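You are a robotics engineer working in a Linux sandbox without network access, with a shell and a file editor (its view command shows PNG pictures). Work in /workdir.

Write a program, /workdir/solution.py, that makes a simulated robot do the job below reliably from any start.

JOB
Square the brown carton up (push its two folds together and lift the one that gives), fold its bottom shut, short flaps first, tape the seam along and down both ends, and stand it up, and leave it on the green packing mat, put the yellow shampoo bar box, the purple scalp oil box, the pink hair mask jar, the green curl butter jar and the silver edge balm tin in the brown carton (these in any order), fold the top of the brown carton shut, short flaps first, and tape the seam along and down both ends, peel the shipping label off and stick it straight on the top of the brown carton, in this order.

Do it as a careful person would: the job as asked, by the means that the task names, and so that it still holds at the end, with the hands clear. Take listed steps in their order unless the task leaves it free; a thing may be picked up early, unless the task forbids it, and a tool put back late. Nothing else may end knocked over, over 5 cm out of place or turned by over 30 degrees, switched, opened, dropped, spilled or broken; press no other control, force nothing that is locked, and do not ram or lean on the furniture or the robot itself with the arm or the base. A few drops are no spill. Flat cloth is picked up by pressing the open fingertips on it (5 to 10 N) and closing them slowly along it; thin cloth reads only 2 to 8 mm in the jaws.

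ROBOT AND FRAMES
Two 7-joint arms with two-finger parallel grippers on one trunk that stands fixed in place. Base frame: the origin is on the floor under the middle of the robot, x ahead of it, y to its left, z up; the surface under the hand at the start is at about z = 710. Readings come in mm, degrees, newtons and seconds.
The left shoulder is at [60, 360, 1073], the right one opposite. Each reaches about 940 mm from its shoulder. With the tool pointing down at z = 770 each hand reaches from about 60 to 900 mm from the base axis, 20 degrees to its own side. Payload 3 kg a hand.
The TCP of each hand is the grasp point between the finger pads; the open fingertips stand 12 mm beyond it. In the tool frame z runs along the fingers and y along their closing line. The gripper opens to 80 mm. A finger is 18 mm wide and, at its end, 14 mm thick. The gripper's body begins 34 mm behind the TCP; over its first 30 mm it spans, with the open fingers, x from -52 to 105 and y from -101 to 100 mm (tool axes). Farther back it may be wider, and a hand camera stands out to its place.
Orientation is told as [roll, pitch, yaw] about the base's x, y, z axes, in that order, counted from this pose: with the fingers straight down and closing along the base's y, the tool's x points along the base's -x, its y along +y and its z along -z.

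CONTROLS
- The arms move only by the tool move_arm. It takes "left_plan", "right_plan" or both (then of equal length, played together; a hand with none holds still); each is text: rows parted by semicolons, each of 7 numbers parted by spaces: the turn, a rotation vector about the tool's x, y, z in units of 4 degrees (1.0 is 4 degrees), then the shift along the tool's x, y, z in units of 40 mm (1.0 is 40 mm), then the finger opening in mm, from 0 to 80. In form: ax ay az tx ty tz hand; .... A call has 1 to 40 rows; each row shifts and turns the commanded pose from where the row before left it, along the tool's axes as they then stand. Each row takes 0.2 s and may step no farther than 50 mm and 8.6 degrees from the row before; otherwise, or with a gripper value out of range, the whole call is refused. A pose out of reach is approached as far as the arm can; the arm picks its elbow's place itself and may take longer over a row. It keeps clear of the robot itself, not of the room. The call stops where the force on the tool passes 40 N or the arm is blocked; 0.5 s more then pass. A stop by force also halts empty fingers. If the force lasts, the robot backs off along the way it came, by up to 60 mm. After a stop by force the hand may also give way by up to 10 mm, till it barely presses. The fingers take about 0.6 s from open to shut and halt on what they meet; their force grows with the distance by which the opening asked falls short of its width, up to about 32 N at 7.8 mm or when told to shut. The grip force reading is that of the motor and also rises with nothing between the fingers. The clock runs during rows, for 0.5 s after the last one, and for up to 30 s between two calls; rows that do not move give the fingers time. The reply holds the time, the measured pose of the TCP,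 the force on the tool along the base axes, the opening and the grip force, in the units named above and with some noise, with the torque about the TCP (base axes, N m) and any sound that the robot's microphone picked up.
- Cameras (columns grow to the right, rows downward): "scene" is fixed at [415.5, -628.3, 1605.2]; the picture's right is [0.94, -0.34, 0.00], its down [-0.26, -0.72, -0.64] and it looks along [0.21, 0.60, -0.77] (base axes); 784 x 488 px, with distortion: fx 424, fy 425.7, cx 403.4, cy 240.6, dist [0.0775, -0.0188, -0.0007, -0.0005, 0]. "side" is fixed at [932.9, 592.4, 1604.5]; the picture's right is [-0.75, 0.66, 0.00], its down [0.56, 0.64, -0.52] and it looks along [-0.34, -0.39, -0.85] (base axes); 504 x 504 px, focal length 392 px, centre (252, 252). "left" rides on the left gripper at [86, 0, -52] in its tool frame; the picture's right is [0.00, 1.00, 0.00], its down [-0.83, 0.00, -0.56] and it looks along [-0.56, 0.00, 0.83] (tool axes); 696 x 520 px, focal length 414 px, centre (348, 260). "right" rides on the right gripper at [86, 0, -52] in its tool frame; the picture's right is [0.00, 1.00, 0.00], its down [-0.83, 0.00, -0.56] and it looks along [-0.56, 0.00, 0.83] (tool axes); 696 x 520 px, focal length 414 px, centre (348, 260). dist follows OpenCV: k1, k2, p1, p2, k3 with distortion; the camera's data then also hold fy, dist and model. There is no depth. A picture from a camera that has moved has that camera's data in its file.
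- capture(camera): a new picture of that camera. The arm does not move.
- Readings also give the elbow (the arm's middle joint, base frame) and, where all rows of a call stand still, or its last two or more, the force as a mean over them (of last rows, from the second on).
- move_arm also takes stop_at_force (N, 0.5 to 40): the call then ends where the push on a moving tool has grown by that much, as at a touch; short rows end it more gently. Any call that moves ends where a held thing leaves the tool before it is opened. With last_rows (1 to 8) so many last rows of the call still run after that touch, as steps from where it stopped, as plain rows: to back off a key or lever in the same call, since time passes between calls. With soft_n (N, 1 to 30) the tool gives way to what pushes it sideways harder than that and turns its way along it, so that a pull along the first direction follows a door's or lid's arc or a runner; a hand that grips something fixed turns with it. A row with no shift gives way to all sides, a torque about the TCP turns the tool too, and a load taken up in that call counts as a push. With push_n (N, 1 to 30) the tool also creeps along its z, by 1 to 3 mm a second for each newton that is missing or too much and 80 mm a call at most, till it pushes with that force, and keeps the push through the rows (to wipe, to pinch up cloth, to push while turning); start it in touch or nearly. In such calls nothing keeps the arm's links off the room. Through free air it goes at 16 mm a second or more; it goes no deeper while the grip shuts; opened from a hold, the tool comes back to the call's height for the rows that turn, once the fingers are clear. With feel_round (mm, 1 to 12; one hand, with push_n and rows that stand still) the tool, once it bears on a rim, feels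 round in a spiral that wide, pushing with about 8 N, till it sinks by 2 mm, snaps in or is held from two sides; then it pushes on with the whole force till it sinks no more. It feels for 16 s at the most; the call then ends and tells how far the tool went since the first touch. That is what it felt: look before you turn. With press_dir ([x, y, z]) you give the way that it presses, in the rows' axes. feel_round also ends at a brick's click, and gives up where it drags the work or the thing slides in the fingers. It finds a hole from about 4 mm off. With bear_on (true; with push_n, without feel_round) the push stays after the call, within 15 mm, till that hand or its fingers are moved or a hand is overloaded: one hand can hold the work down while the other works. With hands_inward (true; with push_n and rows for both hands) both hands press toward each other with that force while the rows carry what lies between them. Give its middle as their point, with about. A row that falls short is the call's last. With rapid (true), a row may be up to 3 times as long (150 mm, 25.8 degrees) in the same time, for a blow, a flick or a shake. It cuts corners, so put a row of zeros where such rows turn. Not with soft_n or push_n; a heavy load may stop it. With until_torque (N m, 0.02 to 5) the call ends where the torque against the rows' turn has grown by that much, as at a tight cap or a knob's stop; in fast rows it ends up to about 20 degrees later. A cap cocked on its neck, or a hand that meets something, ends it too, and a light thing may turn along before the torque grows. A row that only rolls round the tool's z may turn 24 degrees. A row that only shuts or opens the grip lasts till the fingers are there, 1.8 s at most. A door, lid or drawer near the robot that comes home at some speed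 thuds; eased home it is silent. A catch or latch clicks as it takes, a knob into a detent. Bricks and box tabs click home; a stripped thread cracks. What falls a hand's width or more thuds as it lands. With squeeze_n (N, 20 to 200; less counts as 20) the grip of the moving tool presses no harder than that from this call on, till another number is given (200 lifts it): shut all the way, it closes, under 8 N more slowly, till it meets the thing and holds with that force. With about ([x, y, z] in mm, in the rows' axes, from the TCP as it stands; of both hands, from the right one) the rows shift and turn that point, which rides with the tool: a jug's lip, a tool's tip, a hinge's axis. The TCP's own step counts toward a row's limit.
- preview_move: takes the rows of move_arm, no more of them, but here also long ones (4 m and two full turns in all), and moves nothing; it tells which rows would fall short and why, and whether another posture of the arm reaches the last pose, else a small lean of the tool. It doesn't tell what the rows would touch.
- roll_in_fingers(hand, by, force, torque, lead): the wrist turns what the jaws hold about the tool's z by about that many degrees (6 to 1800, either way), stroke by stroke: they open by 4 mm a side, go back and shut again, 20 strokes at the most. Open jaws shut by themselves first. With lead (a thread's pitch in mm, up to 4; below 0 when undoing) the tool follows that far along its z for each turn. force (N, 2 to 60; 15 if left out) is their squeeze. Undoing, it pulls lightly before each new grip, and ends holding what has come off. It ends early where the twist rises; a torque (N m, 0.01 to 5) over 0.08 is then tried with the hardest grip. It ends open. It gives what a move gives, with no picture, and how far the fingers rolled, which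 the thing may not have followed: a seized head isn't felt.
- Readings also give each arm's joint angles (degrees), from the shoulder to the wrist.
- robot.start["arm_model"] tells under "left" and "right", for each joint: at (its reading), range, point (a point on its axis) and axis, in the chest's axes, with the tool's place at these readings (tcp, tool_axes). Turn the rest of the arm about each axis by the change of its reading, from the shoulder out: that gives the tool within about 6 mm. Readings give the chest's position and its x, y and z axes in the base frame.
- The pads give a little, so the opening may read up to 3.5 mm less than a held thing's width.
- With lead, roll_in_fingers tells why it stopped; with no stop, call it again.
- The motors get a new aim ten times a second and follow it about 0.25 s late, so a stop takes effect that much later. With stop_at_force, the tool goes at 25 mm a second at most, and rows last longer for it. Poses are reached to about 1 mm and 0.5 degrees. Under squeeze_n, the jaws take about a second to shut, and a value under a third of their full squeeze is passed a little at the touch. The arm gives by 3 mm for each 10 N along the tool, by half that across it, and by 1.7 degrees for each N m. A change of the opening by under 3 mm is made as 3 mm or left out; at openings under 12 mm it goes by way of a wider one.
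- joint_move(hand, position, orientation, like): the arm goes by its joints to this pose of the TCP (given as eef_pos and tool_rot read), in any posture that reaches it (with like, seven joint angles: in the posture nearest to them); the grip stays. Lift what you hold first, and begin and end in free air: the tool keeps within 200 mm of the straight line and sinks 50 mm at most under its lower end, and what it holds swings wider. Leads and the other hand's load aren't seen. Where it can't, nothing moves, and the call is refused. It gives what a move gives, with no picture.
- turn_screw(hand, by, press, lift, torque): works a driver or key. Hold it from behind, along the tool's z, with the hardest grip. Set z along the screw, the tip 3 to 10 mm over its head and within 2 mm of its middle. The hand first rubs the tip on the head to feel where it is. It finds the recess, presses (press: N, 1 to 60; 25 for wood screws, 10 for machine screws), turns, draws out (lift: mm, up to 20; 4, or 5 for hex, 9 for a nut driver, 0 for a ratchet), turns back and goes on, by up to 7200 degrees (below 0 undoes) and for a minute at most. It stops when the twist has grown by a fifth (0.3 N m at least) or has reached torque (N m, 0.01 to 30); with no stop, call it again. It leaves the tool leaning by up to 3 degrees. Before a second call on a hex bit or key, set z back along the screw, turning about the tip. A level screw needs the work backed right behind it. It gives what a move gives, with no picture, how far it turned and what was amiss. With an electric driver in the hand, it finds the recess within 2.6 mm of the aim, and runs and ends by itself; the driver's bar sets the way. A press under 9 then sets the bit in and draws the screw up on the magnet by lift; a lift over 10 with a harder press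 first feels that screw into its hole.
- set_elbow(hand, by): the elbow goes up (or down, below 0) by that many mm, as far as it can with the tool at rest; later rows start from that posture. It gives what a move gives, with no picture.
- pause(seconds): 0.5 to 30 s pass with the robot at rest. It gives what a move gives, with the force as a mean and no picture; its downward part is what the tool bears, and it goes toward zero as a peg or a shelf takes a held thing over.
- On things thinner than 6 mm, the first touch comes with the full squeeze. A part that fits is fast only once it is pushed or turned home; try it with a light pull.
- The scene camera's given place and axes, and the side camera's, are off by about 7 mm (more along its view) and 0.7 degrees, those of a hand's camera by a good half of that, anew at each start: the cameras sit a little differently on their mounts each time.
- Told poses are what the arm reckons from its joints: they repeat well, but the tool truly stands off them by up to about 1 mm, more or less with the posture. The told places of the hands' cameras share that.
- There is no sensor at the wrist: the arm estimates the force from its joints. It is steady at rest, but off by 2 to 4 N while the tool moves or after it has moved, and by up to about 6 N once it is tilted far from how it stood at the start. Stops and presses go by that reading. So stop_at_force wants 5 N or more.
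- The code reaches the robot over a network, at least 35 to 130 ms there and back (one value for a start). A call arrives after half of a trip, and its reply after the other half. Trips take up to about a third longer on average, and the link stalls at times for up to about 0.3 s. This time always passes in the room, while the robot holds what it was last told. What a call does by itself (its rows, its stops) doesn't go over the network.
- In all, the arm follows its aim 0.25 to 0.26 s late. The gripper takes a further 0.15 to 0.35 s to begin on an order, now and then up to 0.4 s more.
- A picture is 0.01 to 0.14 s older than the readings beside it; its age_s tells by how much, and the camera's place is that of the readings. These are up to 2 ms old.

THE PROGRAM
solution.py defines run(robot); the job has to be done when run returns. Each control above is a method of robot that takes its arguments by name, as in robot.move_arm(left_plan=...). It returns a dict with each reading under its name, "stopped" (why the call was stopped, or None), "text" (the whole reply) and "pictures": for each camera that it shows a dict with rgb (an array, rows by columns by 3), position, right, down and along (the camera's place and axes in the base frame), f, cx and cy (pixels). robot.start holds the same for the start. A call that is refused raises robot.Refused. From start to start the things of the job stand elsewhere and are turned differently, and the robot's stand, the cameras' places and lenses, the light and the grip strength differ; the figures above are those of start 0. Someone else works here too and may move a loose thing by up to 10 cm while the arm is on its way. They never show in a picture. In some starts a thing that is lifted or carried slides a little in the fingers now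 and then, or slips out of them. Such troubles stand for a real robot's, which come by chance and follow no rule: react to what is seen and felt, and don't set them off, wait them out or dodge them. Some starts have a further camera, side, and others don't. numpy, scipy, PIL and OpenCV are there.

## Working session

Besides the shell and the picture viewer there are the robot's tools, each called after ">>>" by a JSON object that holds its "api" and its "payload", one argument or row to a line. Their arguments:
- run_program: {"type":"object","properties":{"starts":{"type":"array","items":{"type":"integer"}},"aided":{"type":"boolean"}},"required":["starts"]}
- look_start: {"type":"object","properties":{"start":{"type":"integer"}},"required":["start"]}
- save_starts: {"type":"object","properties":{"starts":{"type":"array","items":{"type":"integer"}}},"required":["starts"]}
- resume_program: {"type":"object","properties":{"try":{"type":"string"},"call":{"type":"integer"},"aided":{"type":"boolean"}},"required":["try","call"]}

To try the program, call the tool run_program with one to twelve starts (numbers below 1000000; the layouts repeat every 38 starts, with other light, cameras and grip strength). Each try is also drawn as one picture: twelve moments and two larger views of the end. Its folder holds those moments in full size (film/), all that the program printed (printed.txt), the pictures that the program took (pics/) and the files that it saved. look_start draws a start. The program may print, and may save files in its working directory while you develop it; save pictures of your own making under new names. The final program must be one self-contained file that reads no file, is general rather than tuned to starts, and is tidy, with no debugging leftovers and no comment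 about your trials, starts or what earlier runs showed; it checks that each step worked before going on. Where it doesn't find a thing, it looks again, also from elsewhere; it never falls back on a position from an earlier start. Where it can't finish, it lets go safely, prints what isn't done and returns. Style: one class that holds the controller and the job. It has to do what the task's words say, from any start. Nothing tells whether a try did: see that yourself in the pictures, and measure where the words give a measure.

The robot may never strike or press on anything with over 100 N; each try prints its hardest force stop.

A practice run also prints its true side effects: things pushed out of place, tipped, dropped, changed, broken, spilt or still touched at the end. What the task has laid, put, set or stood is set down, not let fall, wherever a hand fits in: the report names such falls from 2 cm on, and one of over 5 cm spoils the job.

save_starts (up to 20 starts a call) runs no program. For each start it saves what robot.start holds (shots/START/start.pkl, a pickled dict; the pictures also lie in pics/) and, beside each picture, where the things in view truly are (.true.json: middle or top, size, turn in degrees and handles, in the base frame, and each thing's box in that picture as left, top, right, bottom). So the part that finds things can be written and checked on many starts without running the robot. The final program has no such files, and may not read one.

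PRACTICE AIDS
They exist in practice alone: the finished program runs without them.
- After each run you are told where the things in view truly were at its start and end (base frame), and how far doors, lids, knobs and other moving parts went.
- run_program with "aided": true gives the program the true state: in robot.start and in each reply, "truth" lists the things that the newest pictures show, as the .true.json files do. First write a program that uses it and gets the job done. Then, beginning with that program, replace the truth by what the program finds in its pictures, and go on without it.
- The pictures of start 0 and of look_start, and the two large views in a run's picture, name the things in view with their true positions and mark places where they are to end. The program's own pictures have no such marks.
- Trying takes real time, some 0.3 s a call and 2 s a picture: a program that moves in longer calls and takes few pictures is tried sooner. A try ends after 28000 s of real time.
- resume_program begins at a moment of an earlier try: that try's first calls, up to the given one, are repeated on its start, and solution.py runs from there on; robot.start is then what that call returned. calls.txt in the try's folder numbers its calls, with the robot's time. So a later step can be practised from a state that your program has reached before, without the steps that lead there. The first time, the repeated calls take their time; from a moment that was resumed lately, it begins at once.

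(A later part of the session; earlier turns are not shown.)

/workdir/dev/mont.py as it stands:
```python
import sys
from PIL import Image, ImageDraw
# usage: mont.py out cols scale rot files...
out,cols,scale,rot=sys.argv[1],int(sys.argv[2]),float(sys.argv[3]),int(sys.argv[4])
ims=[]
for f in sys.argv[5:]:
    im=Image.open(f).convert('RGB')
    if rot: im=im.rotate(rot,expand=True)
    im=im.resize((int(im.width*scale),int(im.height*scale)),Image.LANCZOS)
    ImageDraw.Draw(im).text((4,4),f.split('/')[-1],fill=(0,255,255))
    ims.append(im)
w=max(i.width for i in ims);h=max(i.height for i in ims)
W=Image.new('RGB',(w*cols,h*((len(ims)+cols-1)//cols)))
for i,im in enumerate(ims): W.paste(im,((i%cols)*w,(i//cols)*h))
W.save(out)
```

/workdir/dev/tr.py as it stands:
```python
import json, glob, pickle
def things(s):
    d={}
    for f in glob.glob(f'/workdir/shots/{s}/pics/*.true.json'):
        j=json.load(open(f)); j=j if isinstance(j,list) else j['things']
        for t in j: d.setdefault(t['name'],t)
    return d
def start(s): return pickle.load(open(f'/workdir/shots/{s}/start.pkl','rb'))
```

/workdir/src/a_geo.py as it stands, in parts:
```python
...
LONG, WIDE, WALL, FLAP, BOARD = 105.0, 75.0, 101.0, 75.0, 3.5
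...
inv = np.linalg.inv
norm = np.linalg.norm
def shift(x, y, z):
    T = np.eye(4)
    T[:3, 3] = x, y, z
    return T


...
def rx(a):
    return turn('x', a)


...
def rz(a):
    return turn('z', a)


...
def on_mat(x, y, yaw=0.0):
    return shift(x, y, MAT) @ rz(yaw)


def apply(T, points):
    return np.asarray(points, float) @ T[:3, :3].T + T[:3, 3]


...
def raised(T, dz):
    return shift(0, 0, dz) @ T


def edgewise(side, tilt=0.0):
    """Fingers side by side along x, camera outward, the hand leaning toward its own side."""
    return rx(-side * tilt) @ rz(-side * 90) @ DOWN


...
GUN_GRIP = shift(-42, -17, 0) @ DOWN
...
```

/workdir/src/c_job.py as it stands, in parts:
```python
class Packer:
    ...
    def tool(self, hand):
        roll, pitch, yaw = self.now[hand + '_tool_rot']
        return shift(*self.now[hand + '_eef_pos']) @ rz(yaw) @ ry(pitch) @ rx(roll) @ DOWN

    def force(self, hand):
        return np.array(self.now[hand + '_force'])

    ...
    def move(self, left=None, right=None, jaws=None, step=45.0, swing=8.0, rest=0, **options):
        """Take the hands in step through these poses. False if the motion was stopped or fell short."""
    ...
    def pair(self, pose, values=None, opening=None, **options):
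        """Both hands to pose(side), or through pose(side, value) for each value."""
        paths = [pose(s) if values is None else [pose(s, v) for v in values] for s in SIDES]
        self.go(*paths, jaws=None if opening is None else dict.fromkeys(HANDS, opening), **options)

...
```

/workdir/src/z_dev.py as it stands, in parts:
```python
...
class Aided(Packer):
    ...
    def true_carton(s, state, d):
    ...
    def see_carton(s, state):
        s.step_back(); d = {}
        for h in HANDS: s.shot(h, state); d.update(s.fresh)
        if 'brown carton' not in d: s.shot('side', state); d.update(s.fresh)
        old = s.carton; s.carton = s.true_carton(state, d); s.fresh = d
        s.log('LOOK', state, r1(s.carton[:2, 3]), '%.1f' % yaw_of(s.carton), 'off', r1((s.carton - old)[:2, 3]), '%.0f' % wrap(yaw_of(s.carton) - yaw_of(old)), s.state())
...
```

```bash
cd /workdir && cat runs/007_start0/printed.txt | cut -c1-220 | head -30; cat dev/e6.py | head -30
```

```text
vert
   1.5 0 theta 2.0 [675.0, 123.0, 714.0] 0 [-0.5, 4.4, -0.1] [0.2, -2.3, -0.5] [664.7, 235.8, 725.1] [698.8, -139.4, 727.0]
   3 8 theta 2.0 [675.0, 122.0, 716.0] 1 [-0.8, 7.0, 0.1] [0.0, -5.5, -0.4] [665.1, 235.6, 725.1] [698.6, -139.3, 734.5]
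   5 8 theta 2.0 [675.0, 122.0, 716.0] 1 [-1.5, 11.1, 1.0] [0.8, -10.2, 0.0] [665.4, 235.4, 725.0] [698.8, -139.5, 734.1]
   7 8 theta 2.0 [675.0, 122.0, 716.0] 1 [-1.3, 14.5, 0.9] [0.5, -13.9, 0.3] [665.4, 235.4, 725.1] [699.1, -139.3, 734.6]
   9 8 theta 2.0 [675.0, 125.0, 715.0] 1 [-2.1, 23.0, 2.8] [2.5, -23.3, -0.4] [665.9, 238.2, 725.1] [698.0, -136.7, 733.3]
   9 18 theta 8.4 [676.0, 120.0, 714.0] 0 [-1.7, 31.6, 5.5] [1.4, -28.8, 0.4] [666.6, 233.2, 724.9] [699.1, -140.4, 743.8]
snap r1 real 1.3
snap l1 real 1.2
     C[676.0, 120.0, 714.0] y-85.0 t0 G[620.0, -250.0, 739.0] y0.0 t0 bawa=171.7 lebofl=0.0 letofl=0.0 lewa=8.4 ribofl=-0.0 riwa=8.4
def run(robot):
    b = B(robot); b.grip = {'left': 40, 'right': 40}
    def tip(C, y, z, tilt, yaw, side):
        Rm = rx(-side * tilt) @ rz(yaw) @ DOWN
        half = 9 if yaw else 14
        inner = rx(-side * tilt) @ [0, -side * half, -12]
        return C @ pose(np.array([0, y, z]) - inner, Rm)
    C = pose([675, 122, 712], rz(5))
    b.cmd = {'left': tip(C, 96, 0.7, 0, -90, 1), 'right': tip(C, -246, 20, 0, 90, -1)}
    def rep(n):
        c = b.thing('brown carton')
        print('  ', n, 'theta', b.theta(), c['centre'], c['tilt'], b.r['left_force'], b.r['right_force'], b.r['left_eef_pos'], b.r['right_eef_pos'])
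    def at(th, d):
        a = np.radians(th)
        b.go(left=tip(C, 105 + 3.5 * np.sin(a) - d, 0.7, 0, -90, 1), right=tip(C, -105 - 150 * np.cos(a) - 3.5 * np.sin(a) + d, 150 * np.sin(a) - 3.5 * np.cos(a) + 1.5, 0, 90, -1), step=6, quiet=True)
        rep((th, d))
    for th, d in ((12, 6), (16, 4), (22, 2), (30, 1), (38, 1), (45, 1), (45, 0), (45, -1), (45, -3), (45, -6), (45, -12)):
        at(th, d)
    b.r = robot.pause(seconds=5); rep('wait')
    b.snap('right', 'r1'); b.snap('left', 'l1'); b.snap('scene', 'c1'); b.snap('side', 's1'); b.tr()
```

```bash
cd /workdir && cat runs/055_start0/calls.txt | sed -n 14,24p | tr '\n' ';'; cat > dev/mk.sh <<'E'
#!/bin/bash
# dev/mk.sh experiment.py : solution.py = program + dev + experiment
cd /workdir; cat src/a_geo.py $( [ -f src/b_vision.py ] && echo src/b_vision.py ) src/c_job.py src/z_dev.py $1 > solution.py && python -c "import solution"
E
chmod +x dev/mk.sh; cat > dev/f1.py <<'E'
def run(robot):
    s = Aided(robot); s.mat = np.array([660, 55.]); s.carton = on_mat(643, 55)
    def theta():
        for n in ('left wall', 'right wall'):
            if 'brown carton ' + n in s.fresh: return s.fresh['brown carton ' + n]['now']
    for rise, z0 in ((18, 0.7), (35, 0.7), (8, 0.7), (0, 0.7), (18, 3.0), (60, 0.7)):
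        s.see_carton('flat'); base = s.carton @ shift(0, WIDE, 0)
        tip = lambda side, y, z: base @ shift(0, y, z) @ shift(0, side * 9, 12) @ edgewise(side)
        folds = lambda side, push, rise=0.: tip(1, LONG - push, z0) if side > 0 else tip(-1, LONG - np.sqrt(360**2 - rise**2) + push, 2 + rise)
        s.pair(lambda k: raised(folds(k, -8), 35), opening=40); s.pair(lambda k: folds(k, -7), step=10); s.pair(lambda k: folds(k, 5), step=4)
        o = []
        for push in (6, 9, 11, 13, 15, 17):
            if not s.move(folds(1, push), folds(-1, push, rise), step=4, rest=1): break
            o.append((push, round(s.force('left')[1]), theta(), round(norm(s.tool('left')[:3,3]-s.tool('right')[:3,3]),1)))
            if theta() > 8: break
        print(rise, z0, o)
        s.pair(lambda k: folds(k, 4), step=4); s.pair(lambda k: folds(k, -7), step=6); s.pair(lambda k: raised(folds(k, -8), 35))
        print('  rest', theta())
E
dev/mk.sh dev/f1.py
```

```text
14 19.1 s move_arm;15 20.3 s move_arm;16 22.7 s move_arm;17 24.1 s move_arm;18 24.2 s capture;19 24.4 s capture;20 27.1 s move_arm;21 28.6 s move_arm;22 29.8 s move_arm;23 31.1 s move_arm;24 31.9 s move_arm;
```

>>> {"api": "resume_program", "payload": {
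  "try": "055_start0",
  "call": 19,
  "aided": true
}}

```text
start 0: the program ran to its end; ended at 142 s after 92 calls; force stops 0; side effects: none; picture: runs/056_start0/film.png
truly, at the start (base frame, mm): brown carton middle [675.0, 123.0, 714.0], turned -85.0 degrees; green packing mat top [660.0, 55.0, 712.0], turned -90.0 degrees; yellow shampoo bar box middle [687.0, 489.0, 725.0], turned -23.0 degrees; brown carton inside top [631.0, 119.0, 790.0], turned -85.0 degrees; purple scalp oil box middle [729.0, 384.0, 727.0], turned -65.0 degrees; pink hair mask jar middle [592.0, 341.0, 731.0], turned 34.0 degrees; green curl butter jar middle [403.0, 332.0, 731.0], turned 111.0 degrees; silver edge balm tin middle [920.0, 211.0, 724.0], turned 70.0 degrees; shipping label middle [706.0, -417.0, 785.0], turned -95.0 degrees; brown carton back bottom flap middle [600.0, -34.0, 723.0], turned to 0.0 degrees (shut 90.0, open 0.0); brown carton right bottom flap middle [607.0, -64.0, 716.0], turned to -0.0 degrees (shut 90.0, open 0.0); brown carton back wall middle [689.0, -26.0, 723.0], turned to 178.0 degrees (shut 90.0, open 0.0); brown carton front bottom flap middle [586.0, 115.0, 714.0], turned to 0.0 degrees (shut 90.0, open 0.0); brown carton right wall middle [692.0, -56.0, 716.0], turned to 2.0 degrees (shut 90.0, open 0.0); brown carton left bottom flap middle [588.0, 146.0, 720.0], turned to 0.0 degrees (shut 90.0, open 0.0); red tape gun middle [620.0, -250.0, 739.0], turned 0.0 degrees
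truly, at the end (base frame, mm): brown carton middle [642.0, 130.0, 714.0], turned -90.0 degrees; green packing mat top [660.0, 55.0, 712.0], turned -90.0 degrees; yellow shampoo bar box middle [687.0, 489.0, 725.0], turned -23.0 degrees; brown carton inside top [598.0, 130.0, 790.0], turned -90.0 degrees; purple scalp oil box middle [729.0, 384.0, 727.0], turned -65.0 degrees; pink hair mask jar middle [592.0, 341.0, 731.0], turned 34.0 degrees; green curl butter jar middle [403.0, 332.0, 731.0], turned 111.0 degrees; silver edge balm tin middle [920.0, 211.0, 724.0], turned 70.0 degrees; shipping label middle [706.0, -417.0, 785.0], turned -95.0 degrees; brown carton left wall middle [642.0, 160.0, 720.0], turned to 2.0 degrees (shut 90.0, open 0.0); brown carton right wall middle [642.0, -50.0, 716.0], turned to 2.0 degrees (shut 90.0, open 0.0); red tape gun middle [620.0, -250.0, 739.0], turned 0.0 degrees; brown carton back wall middle [642.0, -20.0, 723.0], turned to 178.0 degrees (shut 90.0, open 0.0); brown carton left top flap middle [727.0, 160.0, 720.0], turned to 0.0 degrees (shut 90.0, open 0.0); brown carton left bottom flap middle [557.0, 160.0, 720.0], turned to 0.0 degrees (shut 90.0, open 0.0); brown carton right top flap middle [727.0, -51.0, 716.0], turned to -0.0 degrees (shut 90.0, open 0.0)
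truly, parts that move: brown carton back bottom flap turns from 90 (shut) to 0 (open) degrees: 0 at the start, 0 to 0 on the way, 0 at the end; brown carton right bottom flap turns from 90 (shut) to 0 (open) degrees: -0 at the start, -0 to -0 on the way, 0 at the end; brown carton back wall turns from 90 (shut) to 0 (open) degrees: 178 at the start, 171.6 to 178 on the way, 178 at the end; brown carton front bottom flap turns from 90 (shut) to 0 (open) degrees: 0 at the start, 0 to 0 on the way, 0 at the end; brown carton right wall turns from 90 (shut) to 0 (open) degrees: 2 at the start, 2 to 8.4 on the way, 2 at the end; brown carton left bottom flap turns from 90 (shut) to 0 (open) degrees: 0 at the start, 0 to 0 on the way, 0 at the end; brown carton left wall turns from 90 (shut) to 0 (open) degrees: 2 at the start, 2 to 8.4 on the way, 2 at the end; brown carton left top flap turns from 90 (shut) to 0 (open) degrees: 0 at the start, 0 to 0 on the way, 0 at the end
18 0.7 [(6, 10, 2.0, np.float64(376.5)), (9, 15, 2.0, np.float64(376.7)), (11, 18, 2.0, np.float64(376.5)), (13, 22, 2.0, np.float64(376.2)), (15, 26, 8.4, np.float64(375.5))]
  rest 2.0
35 0.7 [(6, 10, 2.0, np.float64(376.6)), (9, 16, 2.0, np.float64(376.5)), (11, 20, 2.0, np.float64(376.3)), (13, 24, 2.0, np.float64(376.1)), (15, 28, 2.0, np.float64(376.0)), (17, 30, 2.0, np.float64(376.1))]
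  rest 2.0
8 0.7 [(6, 9, 2.0, np.float64(376.8)), (9, 15, 2.0, np.float64(376.7)), (11, 19, 2.0, np.float64(376.5)), (13, 23, 2.0, np.float64(376.4)), (15, 26, 4.4, np.float64(376.4)), (17, 29, 4.5, np.float64(376.3))]
  rest 2.0
0 0.7 [(6, 10, 2.0, np.float64(376.7)), (9, 16, 2.0, np.float64(376.7)), (11, 19, 2.0, np.float64(376.6)), (13, 23, 2.0, np.float64(376.5)), (15, 27, 2.0, np.float64(376.4)), (17, 31, 2.0, np.float64(376.2))]
  rest 2.0
18 3.0 [(6, 9, 2.0, np.float64(376.7)), (9, 15, 2.0, np.float64(376.4)), (11, 19, 2.0, np.float64(376.3)), (13, 22, 8.3, np.float64(375.5))]
  rest 2.0
60 0.7 [(6, 11, 2.0, np.float64(376.7)), (9, 16, 2.0, np.float64(376.2)), (11, 20, 2.0, np.float64(376.4)), (13, 23, 2.0, np.float64(376.4)), (15, 27, 2.0, np.float64(376.2)), (17, 31, 2.0, np.float64(375.9))]
  rest 2.0
```

```bash
cd /workdir && cat > dev/f1.py <<'E'
def run(robot):
    s = Aided(robot); s.mat = np.array([660, 55.]); s.carton = on_mat(643, 55)
    def theta():
        for n in ('left wall', 'right wall'):
            if 'brown carton ' + n in s.fresh: return s.fresh['brown carton ' + n]['now']
    s.see_carton('flat')
    for rise, z0, z1, l0, l1 in ((18, 2, 2, 0, 0), (18, 3.8, 2, 0, 0), (18, 3, 3.5, 0, 0), (18, 3, 1, 0, 0), (13, 3, 2, 0, 0), (26, 3, 2, 0, 0),
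                         (18, 3, 2, 5, 0), (18, 3, 2, 0, 5), (18, 3, 2, 5, 5), (18, 1, 2, 5, 5), (18, 3, 3.5, 5, 5), (18, 1, 1, -5, -5), (18, 1, 1, 5, -5), (18, 3, 2, 5, -5), (35, 3, 2, 8, -8), (35, 1, 1, 8, -8)):
        if 'brown carton' in s.fresh: s.carton = s.true_carton('flat', s.fresh)
        base = s.carton @ shift(0, WIDE, 0)
        tip = lambda side, y, z, l: base @ shift(0, y, z) @ rx(-side * l) @ shift(0, side * 9, 12) @ edgewise(side)
        folds = lambda side, push, rise=0.: tip(1, LONG - push, z0, l0) if side > 0 else tip(-1, LONG - np.sqrt(360**2 - rise**2) + push, z1 + rise, l1)
        s.pair(lambda k: raised(folds(k, -8), 25), opening=40); s.pair(lambda k: folds(k, -7), step=10); s.pair(lambda k: folds(k, 4), step=4)
        o = []
        for push in (5, 7, 9, 11, 13, 15, 17):
            if not s.move(folds(1, push), folds(-1, push, rise), step=5): break
            o = (push, round(s.force('left')[1]), round(s.force('left')[2]), theta())
            if theta() > 4: break
        print(rise, z0, z1, l0, l1, o)
        s.pair(lambda k, p: folds(k, p), [3, -7], step=6); s.pair(lambda k: raised(folds(k, -8), 25))
E
dev/mk.sh dev/f1.py
```

```text
(no output)
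```

>>> {"api": "resume_program", "payload": {
  "try": "055_start0",
  "call": 19,
  "aided": true
}}

```text
start 0: the program ran to its end; ended at 223 s after 180 calls; force stops 0; side effects: none; picture: runs/057_start0/film.png
truly, at the start (base frame, mm): brown carton middle [675.0, 123.0, 714.0], turned -85.0 degrees; green packing mat top [660.0, 55.0, 712.0], turned -90.0 degrees; yellow shampoo bar box middle [687.0, 489.0, 725.0], turned -23.0 degrees; brown carton inside top [631.0, 119.0, 790.0], turned -85.0 degrees; purple scalp oil box middle [729.0, 384.0, 727.0], turned -65.0 degrees; pink hair mask jar middle [592.0, 341.0, 731.0], turned 34.0 degrees; green curl butter jar middle [403.0, 332.0, 731.0], turned 111.0 degrees; silver edge balm tin middle [920.0, 211.0, 724.0], turned 70.0 degrees; shipping label middle [706.0, -417.0, 785.0], turned -95.0 degrees; brown carton back bottom flap middle [600.0, -34.0, 723.0], turned to 0.0 degrees (shut 90.0, open 0.0); brown carton right bottom flap middle [607.0, -64.0, 716.0], turned to -0.0 degrees (shut 90.0, open 0.0); brown carton back wall middle [689.0, -26.0, 723.0], turned to 178.0 degrees (shut 90.0, open 0.0); brown carton front bottom flap middle [586.0, 115.0, 714.0], turned to 0.0 degrees (shut 90.0, open 0.0); brown carton right wall middle [692.0, -56.0, 716.0], turned to 2.0 degrees (shut 90.0, open 0.0); brown carton left bottom flap middle [588.0, 146.0, 720.0], turned to 0.0 degrees (shut 90.0, open 0.0); red tape gun middle [620.0, -250.0, 739.0], turned 0.0 degrees
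truly, at the end (base frame, mm): brown carton middle [643.0, 148.0, 714.0], turned -90.0 degrees; green packing mat top [660.0, 55.0, 712.0], turned -90.0 degrees; yellow shampoo bar box middle [687.0, 489.0, 725.0], turned -23.0 degrees; brown carton inside top [598.0, 148.0, 790.0], turned -90.0 degrees; purple scalp oil box middle [729.0, 384.0, 727.0], turned -65.0 degrees; pink hair mask jar middle [592.0, 341.0, 731.0], turned 34.0 degrees; green curl butter jar middle [403.0, 332.0, 731.0], turned 111.0 degrees; silver edge balm tin middle [920.0, 211.0, 724.0], turned 70.0 degrees; shipping label middle [706.0, -417.0, 785.0], turned -95.0 degrees; brown carton left wall middle [642.0, 178.0, 720.0], turned to 2.0 degrees (shut 90.0, open 0.0); brown carton right wall middle [643.0, -33.0, 716.0], turned to 2.0 degrees (shut 90.0, open 0.0); brown carton back wall middle [643.0, -2.0, 723.0], turned to 178.0 degrees (shut 90.0, open 0.0); red tape gun middle [620.0, -253.0, 739.0], turned -1.0 degrees; brown carton right bottom flap middle [558.0, -32.0, 716.0], turned to -0.0 degrees (shut 90.0, open 0.0); brown carton left bottom flap middle [558.0, 178.0, 720.0], turned to 0.0 degrees (shut 90.0, open 0.0); brown carton left top flap middle [727.0, 178.0, 720.0], turned to 0.0 degrees (shut 90.0, open 0.0)
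truly, parts that move: brown carton back bottom flap turns from 90 (shut) to 0 (open) degrees: 0 at the start, 0 to 0 on the way, 0 at the end; brown carton right bottom flap turns from 90 (shut) to 0 (open) degrees: -0 at the start, -0 to -0 on the way, -0 at the end; brown carton back wall turns from 90 (shut) to 0 (open) degrees: 178 at the start, 164.6 to 178 on the way, 178 at the end; brown carton front bottom flap turns from 90 (shut) to 0 (open) degrees: 0 at the start, 0 to 0 on the way, 0 at the end; brown carton right wall turns from 90 (shut) to 0 (open) degrees: 2 at the start, 2 to 15.4 on the way, 2 at the end; brown carton left bottom flap turns from 90 (shut) to 0 (open) degrees: 0 at the start, 0 to 0 on the way, 0 at the end; brown carton left wall turns from 90 (shut) to 0 (open) degrees: 2 at the start, 2 to 15.4 on the way, 2 at the end; brown carton left top flap turns from 90 (shut) to 0 (open) degrees: 0 at the start, 0 to 0 on the way, 0 at the end
18 2 2 0 0 (13, 23, 1, 6.7)
18 3.8 2 0 0 (17, 31, 1, 2.1)
18 3 3.5 0 0 (17, 30, 2, 8.0)
18 3 1 0 0 (17, 31, 3, 8.4)
13 3 2 0 0 (17, 30, 1, 6.3)
26 3 2 0 0 (17, 30, 2, 2.1)
18 3 2 5 0 (17, 29, 2, 2.1)
18 3 2 0 5 (17, 30, 2, 2.0)
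18 3 2 5 5 (17, 30, 2, 2.1)
18 1 2 5 5 (17, 32, 1, 2.0)
18 3 3.5 5 5 (17, 31, 0, 2.1)
18 1 1 -5 -5 (13, 26, 3, 8.3)
18 1 1 5 -5 (11, 20, -2, 8.3)
18 3 2 5 -5 (15, 27, 1, 8.5)
35 3 2 8 -8 (13, 22, 2, 15.4)
35 1 1 8 -8 (7, 12, 0, 7.2)
```

```bash
cd /workdir && python - <<'E'
import re
s=open('dev/f1.py').read()
a=s.index('for rise, z0'); b=s.index("        if 'brown carton' in s.fresh")
s=s[:a]+"for rise, z0, z1, l0, l1 in ((35,1,1,8,-8),(35,1,1,12,-12),(25,1,1,12,-12),(45,1,1,12,-12),(35,2,2,12,-12),(35,0,1,12,-12),(35,1,1,12,-7),(35,1,1,7,-12),(35,1,1,16,-16),(35,2,2,8,-8),(50,1,1,10,-10),(35,1,1,4,-8)):\n"+s[b:]
s=s.replace("(5, 7, 9,","(4, 5.5, 7, 9,")
open('dev/f1.py','w').write(s)
E
dev/mk.sh dev/f1.py; grep -n "take_gun" runs/055_start1/log.txt | cut -c1-260; grep "LOOK" runs/055_start1/log.txt | cut -c1-200
```

```text
70:  153 take_gun:464       [640,310,1030] F[-1,0,-1] M-0.34 o79.9 | [762,-158,809] F[1,-1,1] M0.06 o50.0 C[662,2,838] y-20 t90 fbf=52 ftf=2 rbf=89 rw=87 
71:  154 take_gun:465       [640,310,1030] F[0,0,-1] M-0.2 o79.9 | [763,-158,747] F[0,0,0] M-0.08 o50.0 C[662,2,838] y-20 t90 bbf=51 ftf=2 rbf=89 rw=87 stopped in row 4 (right hand): the force on the tool passed its limit at 40 N (the readings are from after t
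LOOK flat [634,202] -57.0 off [0,0] 0 C[697,243,714] y-147 t0 lw=2 rw=2
LOOK flat [688,157] -1.0 off [-2,2] -1 C[689,232,714] y-91 t0 lw=2 rw=2
LOOK lying [688,207] -1.0 off [-1,-13] 0 C[688,233,714] y-91 t0 lw=69 rw=69
LOOK tube [684,85] 90.0 off [4,-10] 0 C[608,101,836] y-90 t89 lw=78 rw=78
LOOK tube [659,80] 92.0 off [-24,-4] 2 C[582,82,836] y-88 t89 lbf=96 lw=87 rbf=96 rw=87
LOOK tube [692,75] -20.0 off [2,0] 0 C[662,4,838] y-20 t90 lbf=93 lw=87 rbf=91 rw=87
LOOK bottom roof [691,74] -20.0 off [0,-2] 0 C[662,2,838] y-20 t90 bbf=51 fbf=52 lbf=92 lw=87 rbf=89 rw=87
```

>>> {"api": "resume_program", "payload": {
  "try": "055_start0",
  "call": 19,
  "aided": true
}}

```text
start 0: the program crashed; ended at 62 s after 29 calls; force stops 1, the hardest at 40 N; side effects: none; picture: runs/058_start0/film.png
truly, at the start (base frame, mm): brown carton middle [675.0, 123.0, 714.0], turned -85.0 degrees; green packing mat top [660.0, 55.0, 712.0], turned -90.0 degrees; yellow shampoo bar box middle [687.0, 489.0, 725.0], turned -23.0 degrees; brown carton inside top [631.0, 119.0, 790.0], turned -85.0 degrees; purple scalp oil box middle [729.0, 384.0, 727.0], turned -65.0 degrees; pink hair mask jar middle [592.0, 341.0, 731.0], turned 34.0 degrees; green curl butter jar middle [403.0, 332.0, 731.0], turned 111.0 degrees; silver edge balm tin middle [920.0, 211.0, 724.0], turned 70.0 degrees; shipping label middle [706.0, -417.0, 785.0], turned -95.0 degrees; brown carton back bottom flap middle [600.0, -34.0, 723.0], turned to 0.0 degrees (shut 90.0, open 0.0); brown carton right bottom flap middle [607.0, -64.0, 716.0], turned to -0.0 degrees (shut 90.0, open 0.0); brown carton back wall middle [689.0, -26.0, 723.0], turned to 178.0 degrees (shut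 90.0, open 0.0); brown carton front bottom flap middle [586.0, 115.0, 714.0], turned to 0.0 degrees (shut 90.0, open 0.0); brown carton right wall middle [692.0, -56.0, 716.0], turned to 2.0 degrees (shut 90.0, open 0.0); brown carton left bottom flap middle [588.0, 146.0, 720.0], turned to 0.0 degrees (shut 90.0, open 0.0); red tape gun middle [620.0, -250.0, 739.0], turned 0.0 degrees
truly, at the end (base frame, mm): brown carton middle [645.0, 132.0, 714.0], turned -90.0 degrees; green packing mat top [660.0, 55.0, 712.0], turned -90.0 degrees; yellow shampoo bar box middle [687.0, 489.0, 725.0], turned -23.0 degrees; brown carton inside top [600.0, 132.0, 790.0], turned -90.0 degrees; purple scalp oil box middle [729.0, 384.0, 727.0], turned -65.0 degrees; pink hair mask jar middle [592.0, 341.0, 731.0], turned 34.0 degrees; green curl butter jar middle [403.0, 332.0, 731.0], turned 111.0 degrees; silver edge balm tin middle [920.0, 211.0, 724.0], turned 70.0 degrees; shipping label middle [706.0, -417.0, 785.0], turned -95.0 degrees; brown carton left wall middle [645.0, 162.0, 720.0], turned to 2.0 degrees (shut 90.0, open 0.0); brown carton right wall middle [645.0, -48.0, 716.0], turned to 2.0 degrees (shut 90.0, open 0.0); red tape gun middle [620.0, -250.0, 739.0], turned 0.0 degrees; brown carton back wall middle [645.0, -18.0, 723.0], turned to 178.0 degrees (shut 90.0, open 0.0); brown carton right bottom flap middle [560.0, -48.0, 716.0], turned to 0.0 degrees (shut 90.0, open 0.0); brown carton left top flap middle [730.0, 162.0, 720.0], turned to 0.0 degrees (shut 90.0, open 0.0); brown carton left bottom flap middle [560.0, 162.0, 720.0], turned to 0.0 degrees (shut 90.0, open 0.0)
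truly, parts that move: brown carton back bottom flap turns from 90 (shut) to 0 (open) degrees: 0 at the start, 0 to 0 on the way, 0 at the end; brown carton right bottom flap turns from 90 (shut) to 0 (open) degrees: -0 at the start, -0 to -0 on the way, 0 at the end; brown carton back wall turns from 90 (shut) to 0 (open) degrees: 178 at the start, 164.9 to 178 on the way, 178 at the end; brown carton front bottom flap turns from 90 (shut) to 0 (open) degrees: 0 at the start, 0 to 0 on the way, 0 at the end; brown carton right wall turns from 90 (shut) to 0 (open) degrees: 2 at the start, 2 to 15.1 on the way, 2 at the end; brown carton left bottom flap turns from 90 (shut) to 0 (open) degrees: 0 at the start, 0 to 0 on the way, 0 at the end; brown carton left wall turns from 90 (shut) to 0 (open) degrees: 2 at the start, 2 to 15.1 on the way, 2 at the end; brown carton left top flap turns from 90 (shut) to 0 (open) degrees: 0 at the start, 0 to 0 on the way, 0 at the end
35 1 1 8 -8 (9, 16, 3, 11.1)
35 1 1 12 -12 (11, 21, 5, 15.1)
25 1 1 12 -12 (7, 15, 6, 10.7)
Traceback (most recent call last):
  File "solution.py", line 852, in run
    s.pair(lambda k, p: folds(k, p), [3, -7], step=6); s.pair(lambda k: raised(folds(k, -8), 25))
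    ~~~~~~^^^^^^^^^^^^^^^^^^^^^^^^^^^^^^^^^^^^^^^^^^^
  File "solution.py", line 250, in pair
    self.go(*paths, jaws=None if opening is None else dict.fromkeys(HANDS, opening), **options)
    ~~~~~~~^^^^^^^^^^^^^^^^^^^^^^^^^^^^^^^^^^^^^^^^^^^^^^^^^^^^^^^^^^^^^^^^^^^^^^^^^^^^^^^^^^^^
  File "solution.py", line 245, in go
    raise RuntimeError('a hand did not get where it was sent (%s)' % (self.now['stopped'] or 'out of reach'))
RuntimeError: a hand did not get where it was sent (stopped in row 7 (left hand): the force on the tool passed its limit at 40 N (the readings are from after the stop); the commanded pose is now the measured one)
```

```bash
cd /workdir && python - <<'E'
import sys; sys.path.insert(0,'dev')
import tr, numpy as np, glob, pickle
exec(open('src/a_geo.py').read())
for k in range(38):
    d=tr.things(k)
    if 'label feeder' in d: print(d['label feeder']); break
print(tr.things(0)['red tape gun'])
o=[]
for k in range(38):
    d=tr.things(k); g=d.get('red tape gun'); l=d['shipping label']
    if not g: o.append((k,None)); continue
    G=shift(*g['centre'])@rz(g['yaw'])@GUN_GRIP
    F=shift(*l['centre'])@rz(l['yaw']+90)
    pts=apply(inv(F)@G,[(x,y,-34) for x in (-20,0,20) for y in np.linspace(-101,101,21)])
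    dd=np.abs(pts[:,:2]-[26,0])-[70,48]
    o.append((k,round(np.maximum(dd,0).__pow__(2).sum(1).min()**.5+np.minimum(dd.max(1),0).min())))
print(o)
E
ls runs/055_start1/*.png | head -30 | tr '\n' ' '; python dev/mont.py v/a.png 2 1.0 1 runs/055_start1/*gun_right.png runs/055_start1/*failed_side.png
```

```text
{'name': 'label feeder', 'centre': [667.0, -316.0, 747.0], 'size': [120.0, 118.0, 75.0], 'yaw': -88.0, 'tilt': 0, 'foot_top_z': [710.0, 785.0], 'box': [310, 162, 358, 200]}
{'name': 'red tape gun', 'centre': [620.0, -250.0, 739.0], 'size': [307.0, 125.0, 58.0], 'yaw': 0.0, 'tilt': 0, 'foot_top_z': [710.0, 768.0], 'handles': [[526.0, -267.0, 739.0]], 'box': [86, 130, 185, 188]}
[(0, 68), (1, None), (2, 45), (3, 12), (4, 4), (5, None), (6, -3), (7, None), (8, -14), (9, 4), (10, None), (11, None), (12, None), (13, -13), (14, -4), (15, None), (16, 8), (17, -14), (18, 40), (19, -24), (20, 34), (21, -11), (22, None), (23, 21), (24, None), (25, -12), (26, -21), (27, None), (28, 29), (29, -23), (30, -19), (31, None), (32, 76), (33, None), (34, -22), (35, 29), (36, 82), (37, -16)]
runs/055_start1/001_survey_left.png runs/055_start1/002_survey_right.png runs/055_start1/003_survey_left.png runs/055_start1/004_survey_right.png runs/055_start1/005_flat_left.png runs/055_start1/006_flat_right.png runs/055_start1/007_flat_left.png runs/055_start1/008_flat_right.png runs/055_start1/009_lying_left.png runs/055_start1/010_lying_right.png runs/055_start1/011_tube_left.png runs/055_start1/012_tube_right.png runs/055_start1/013_tube_left.png runs/055_start1/014_tube_right.png runs/055_start1/015_tube_left.png runs/055_start1/016_tube_right.png runs/055_start1/017_bottom-roof_left.png runs/055_start1/018_bottom-roof_right.png runs/055_start1/019_gun_right.png runs/055_start1/020_failed_scene.png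 runs/055_start1/021_failed_side.png runs/055_start1/film.png 
```

View /workdir/v/a.png

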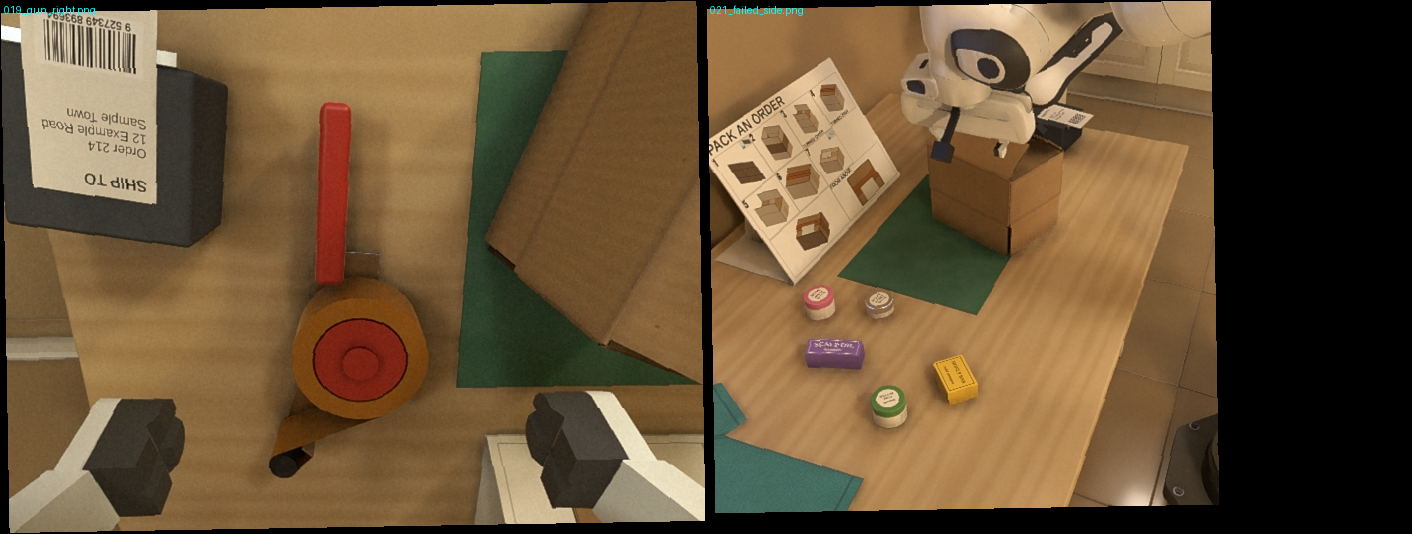

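```bash
cd /workdir && sed -n '/square_up:350/,/fold_longs/p' runs/055_start1/log.txt | cut -c1-175 | sed 's/ M-\?[0-9.]* o/ o/g; s/  */ /g' | head -50; grep -a "theta\|wait" runs/011_start0/printed.txt | cut -c1-100 | tail -12; tail -12 runs/011_start0/calls.txt | tr '\n' ';'
```

```text
 46 square_up:350 [691,316,838] F[0,5,0] o40.0 | [687,29,847] F[0,-6,5] o40.0 C[688,216,771] y-91 t34 lw=88 rw=88 
 49 square_up:351 [690,257,892] F[-1,6,3] o40.0 | [688,80,869] F[1,-4,6] o40.0 C[688,185,800] y-91 t57 lw=134 rw=134 
 52 square_up:352 [690,257,892] F[-1,6,2] o40.0 | [688,81,869] F[0,-3,6] o40.0 C[687,185,800] y-91 t56 lw=135 rw=135 
 58 square_up:353 [691,352,736] F[-2,2,1] o40.0 | [688,99,876] F[1,-2,10] o40.0 C[688,233,722] y-91 t5 lw=88 rw=88 
 59 square_up:355 [691,362,736] F[0,1,-3] o40.0 | [688,99,876] F[1,-2,9] o40.0 C[688,233,714] y-91 t0 lw=83 rw=83 
 61 square_up:356 [691,362,736] F[0,1,-3] o40.0 | [687,33,864] F[0,0,-1] o40.0 C[688,233,714] y-91 t0 lw=69 rw=69 
 62 square_up:357 [691,402,796] F[0,0,0] o40.0 | [686,23,923] F[0,1,-2] o40.0 C[688,233,714] y-91 t0 lw=69 rw=69 
 64 step_back:284 [691,402,989] F[0,0,-3] o40.0 | [687,23,990] F[0,0,0] o40.0 C[688,233,714] y-91 t0 lw=69 rw=69 
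 65 step_back:285 [640,456,1028] F[-1,0,-1] o79.9 | [640,-13,1030] F[2,0,-1] o79.9 C[688,233,714] y-91 t0 lw=69 rw=69 
LOOK lying [688,207] -1.0 off [-1,-13] 0 C[688,233,714] y-91 t0 lw=69 rw=69
 71 stand_bottom_up:374 [530,206,947] F[3,1,-1] o50.0 | [481,-398,1031] F[0,1,0] o79.9 C[688,233,714] y-91 t0 lw=69 rw=69 
 73 stand_bottom_up:375 [580,206,866] F[1,1,-3] o50.0 | [481,-398,1031] F[1,-1,0] o79.9 C[688,233,714] y-91 t0 lw=69 rw=69 
 76 pinch_flap:361 [580,206,866] F[1,0,-3] o3.3 | [481,-398,1031] F[1,-1,0] o79.9 C[683,226,718] y-91 t2 lw=72 rw=72 
 81 stand_bottom_up:382 [757,91,956] F[0,0,-2] o3.3 | [481,-398,1030] F[0,0,1] o79.9 C[611,100,841] y-90 t87 bbf=-2 lw=78 rw=78 
 83 set_down:367 [758,92,947] F[0,0,-1] o3.3 | [481,-398,1031] F[0,0,0] o79.9 C[608,100,837] y-90 t89 lw=78 rw=78 stopped in row 4 (left hand): the force
 84 stand_bottom_up:384 [758,91,947] F[-1,0,-2] o40.3 | [481,-398,1031] F[-1,0,0] o79.9 C[608,101,836] y-90 t89 lw=78 rw=78 
 86 stand_bottom_up:385 [708,112,1007] F[-1,0,0] o40.3 | [481,-398,1030] F[1,-1,-1] o79.9 C[608,101,836] y-90 t89 lw=78 rw=78 
 88 step_back:285 [641,329,1030] F[0,1,0] o79.9 | [641,-140,1030] F[0,0,-1] o79.9 C[608,101,836] y-90 t89 lw=78 rw=78 
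 91 unwind:269 [640,329,1030] F[-2,1,0] o79.9 | [641,-140,1030] F[0,0,-1] o79.9 C[608,101,836] y-90 t89 lw=78 rw=78 
LOOK tube [684,85] 90.0 off [4,-10] 0 C[608,101,836] y-90 t89 lw=78 rw=78
 95 fold_shorts:393 [683,271,1019] F[-2,0,-1] o79.9 | [684,-99,1019] F[1,0,0] o79.9 C[608,101,836] y-90 t89 lw=78 rw=78 
 97 fold_shorts:394 [683,271,929] F[-1,1,0] o79.9 | [684,-99,929] F[0,0,0] o79.9 C[608,101,836] y-90 t89 lw=78 rw=78 
 101 fold_shorts:395 [683,212,856] F[-1,-4,3] o79.9 | [682,-40,855] F[0,3,0] o79.9 C[606,86,836] y-91 t89 lbf=156 lw=88 rbf=148 rw=88 
 106 fold_shorts:396 [683,213,856] F[-1,-4,2] o79.9 | [682,-40,855] F[-1,3,0] o79.9 C[606,86,836] y-91 t89 lbf=157 lw=88 rbf=148 rw=88 
 108 fold_shorts:397 [683,228,930] F[-1,0,-3] o79.9 | [683,-56,929] F[0,0,0] o79.9 C[582,82,836] y-88 t89 lbf=96 lw=87 rbf=96 rw=87 
 110 fold_shorts:398 [684,228,1009] F[-1,0,-2] o79.9 | [684,-55,1009] F[1,0,0] o79.9 C[582,82,836] y-88 t89 lbf=96 lw=87 rbf=96 rw=87 
 113 step_back:285 [640,321,1029] F[0,0,-2] o79.9 | [640,-149,1029] F[0,0,-1] o79.9 C[582,82,836] y-88 t89 lbf=96 lw=87 rbf=96 rw=87 
 114 unwind:269 [640,320,1030] F[0,0,-1] o79.9 | [640,-149,1029] F[0,1,-1] o79.9 C[582,82,836] y-88 t89 lbf=96 lw=87 rbf=96 rw=87 
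LOOK tube [659,80] 92.0 off [-24,-4] 2 C[582,82,836] y-88 t89 lbf=96 lw=87 rbf=96 rw=87
 116 pinch_longs:403 [736,139,1019] F[-2,1,-1] o50.0 | [584,24,1018] F[1,0,0] o50.0 C[582,82,836] y-88 t89 lbf=96 lw=87 rbf=96 rw=87 
 118 pinch_longs:404 [735,138,950] F[0,1,-1] o50.0 | [584,24,950] F[-1,0,0] o50.0 C[582,82,836] y-88 t89 lbf=96 lw=87 rbf=96 rw=87 
 120 pinch_longs:405 [735,138,950] F[-1,1,0] o3.0 | [584,24,950] F[0,0,0] o3.0 C[583,81,836] y-88 t89 lbf=95 lw=87 rbf=94 rw=87 
 124 swivel:414 [665,166,950] F[-1,0,0] o3.0 | [716,-15,952] F[0,-2,4] o3.0 C[662,4,838] y-20 t90 lbf=93 lw=87 rbf=91 rw=87 
 126 let_go_of_longs:418 [665,166,950] F[-1,0,0] o44.4 | [716,-14,950] F[0,0,0] o43.7 C[662,4,838] y-20 t90 lbf=93 lw=87 rbf=91 rw=87 
 127 let_go_of_longs:419 [666,167,1020] F[0,0,-2] o44.4 | [716,-14,1020] F[0,0,1] o43.7 C[662,4,838] y-20 t90 lbf=93 lw=87 rbf=91 rw=87 
 129 step_back:285 [640,310,1031] F[-1,0,-1] o79.9 | [641,-158,1029] F[0,1,-2] o79.9 C[662,4,838] y-20 t90 lbf=93 lw=87 rbf=91 rw=87 
 130 unwind:269 [640,310,1030] F[-1,0,-1] o79.9 | [640,-158,1029] F[1,1,-1] o79.9 C[662,4,838] y-20 t90 lbf=93 lw=87 rbf=91 rw=87 
LOOK tube [692,75] -20.0 off [2,0] 0 C[662,4,838] y-20 t90 lbf=93 lw=87 rbf=91 rw=87
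 132 fold_longs:442 [729,180,1014] F[-1,1,-1] o79.9 | [654,-29,1014] F[0,1,-1] o79.9 C[662,4,838] y-20 t90 lbf=93 lw=87 rbf=91 rw=87 
   (125, 50, -1) theta 124.4 [678.0, 84.0, 791.0] 48 [1.7, 1.9, -0.3] [-2.2, -0.7, -1.5] [671.4, 167
   (115, 42, -1) theta 114.6 [677.0, 94.0, 781.0] 40 [0.8, 0.7, 0.2] [-0.7, -1.2, -1.4] [669.0, 186.
   (108, 34, -1) theta 106.8 [676.0, 104.0, 770.0] 33 [0.8, 1.5, -0.3] [-0.7, -1.8, -1.0] [667.8, 20
   (102, 26, -1) theta 100.8 [676.0, 110.0, 757.0] 24 [0.8, 1.3, -1.5] [-0.2, 0.4, -2.2] [667.2, 220
   (97, 18, -1) theta 96.0 [675.0, 115.0, 743.0] 16 [0.5, 0.6, -0.5] [-0.3, -1.1, -1.0] [665.6, 231.
   (93, 11, -1) theta 86.5 [675.0, 112.0, 714.0] 0 [1.1, 0.6, -0.4] [-0.2, -0.7, -1.2] [665.5, 237.9
   (90, 6, -2) theta 87.0 [676.0, 112.0, 714.0] 0 [0.3, 0.4, -0.2] [-0.5, -0.9, -1.2] [665.4, 241.3,
   l theta 87.0 [676.0, 112.0, 714.0] 0 [1.0, 1.2, 0.0] [-0.4, -1.0, -1.2] [665.0, 251.0, 735.7] [68
   r theta 87.0 [676.0, 112.0, 714.0] 0 [0.9, 1.5, -0.2] [-0.9, -0.2, -1.7] [665.0, 251.1, 735.6] [6
   r theta 87.0 [676.0, 112.0, 714.0] 0 [0.9, 1.5, 0.0] [0.2, -1.6, -0.2] [665.0, 251.0, 735.7] [686
   r theta 87.0 [676.0, 112.0, 714.0] 0 [0.9, 0.5, -0.3] [-1.1, -0.2, -0.4] [665.0, 251.1, 735.6] [6
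   wait theta 87.0 [676.0, 112.0, 714.0] 0 [0.9, 0.6, -0.2] [-1.1, -0.2, -0.4] [665.0, 251.1, 735.6]
27 37.0 s move_arm;28 38.2 s move_arm;29 39.4 s move_arm;30 40.6 s move_arm;31 41.9 s move_arm;32 42.9 s move_arm;33 43.7 s move_arm;34 45.0 s move_arm;35 46.2 s move_arm;36 47.4 s move_arm;37 53.0 s pause;38 53.1 s capture;
```

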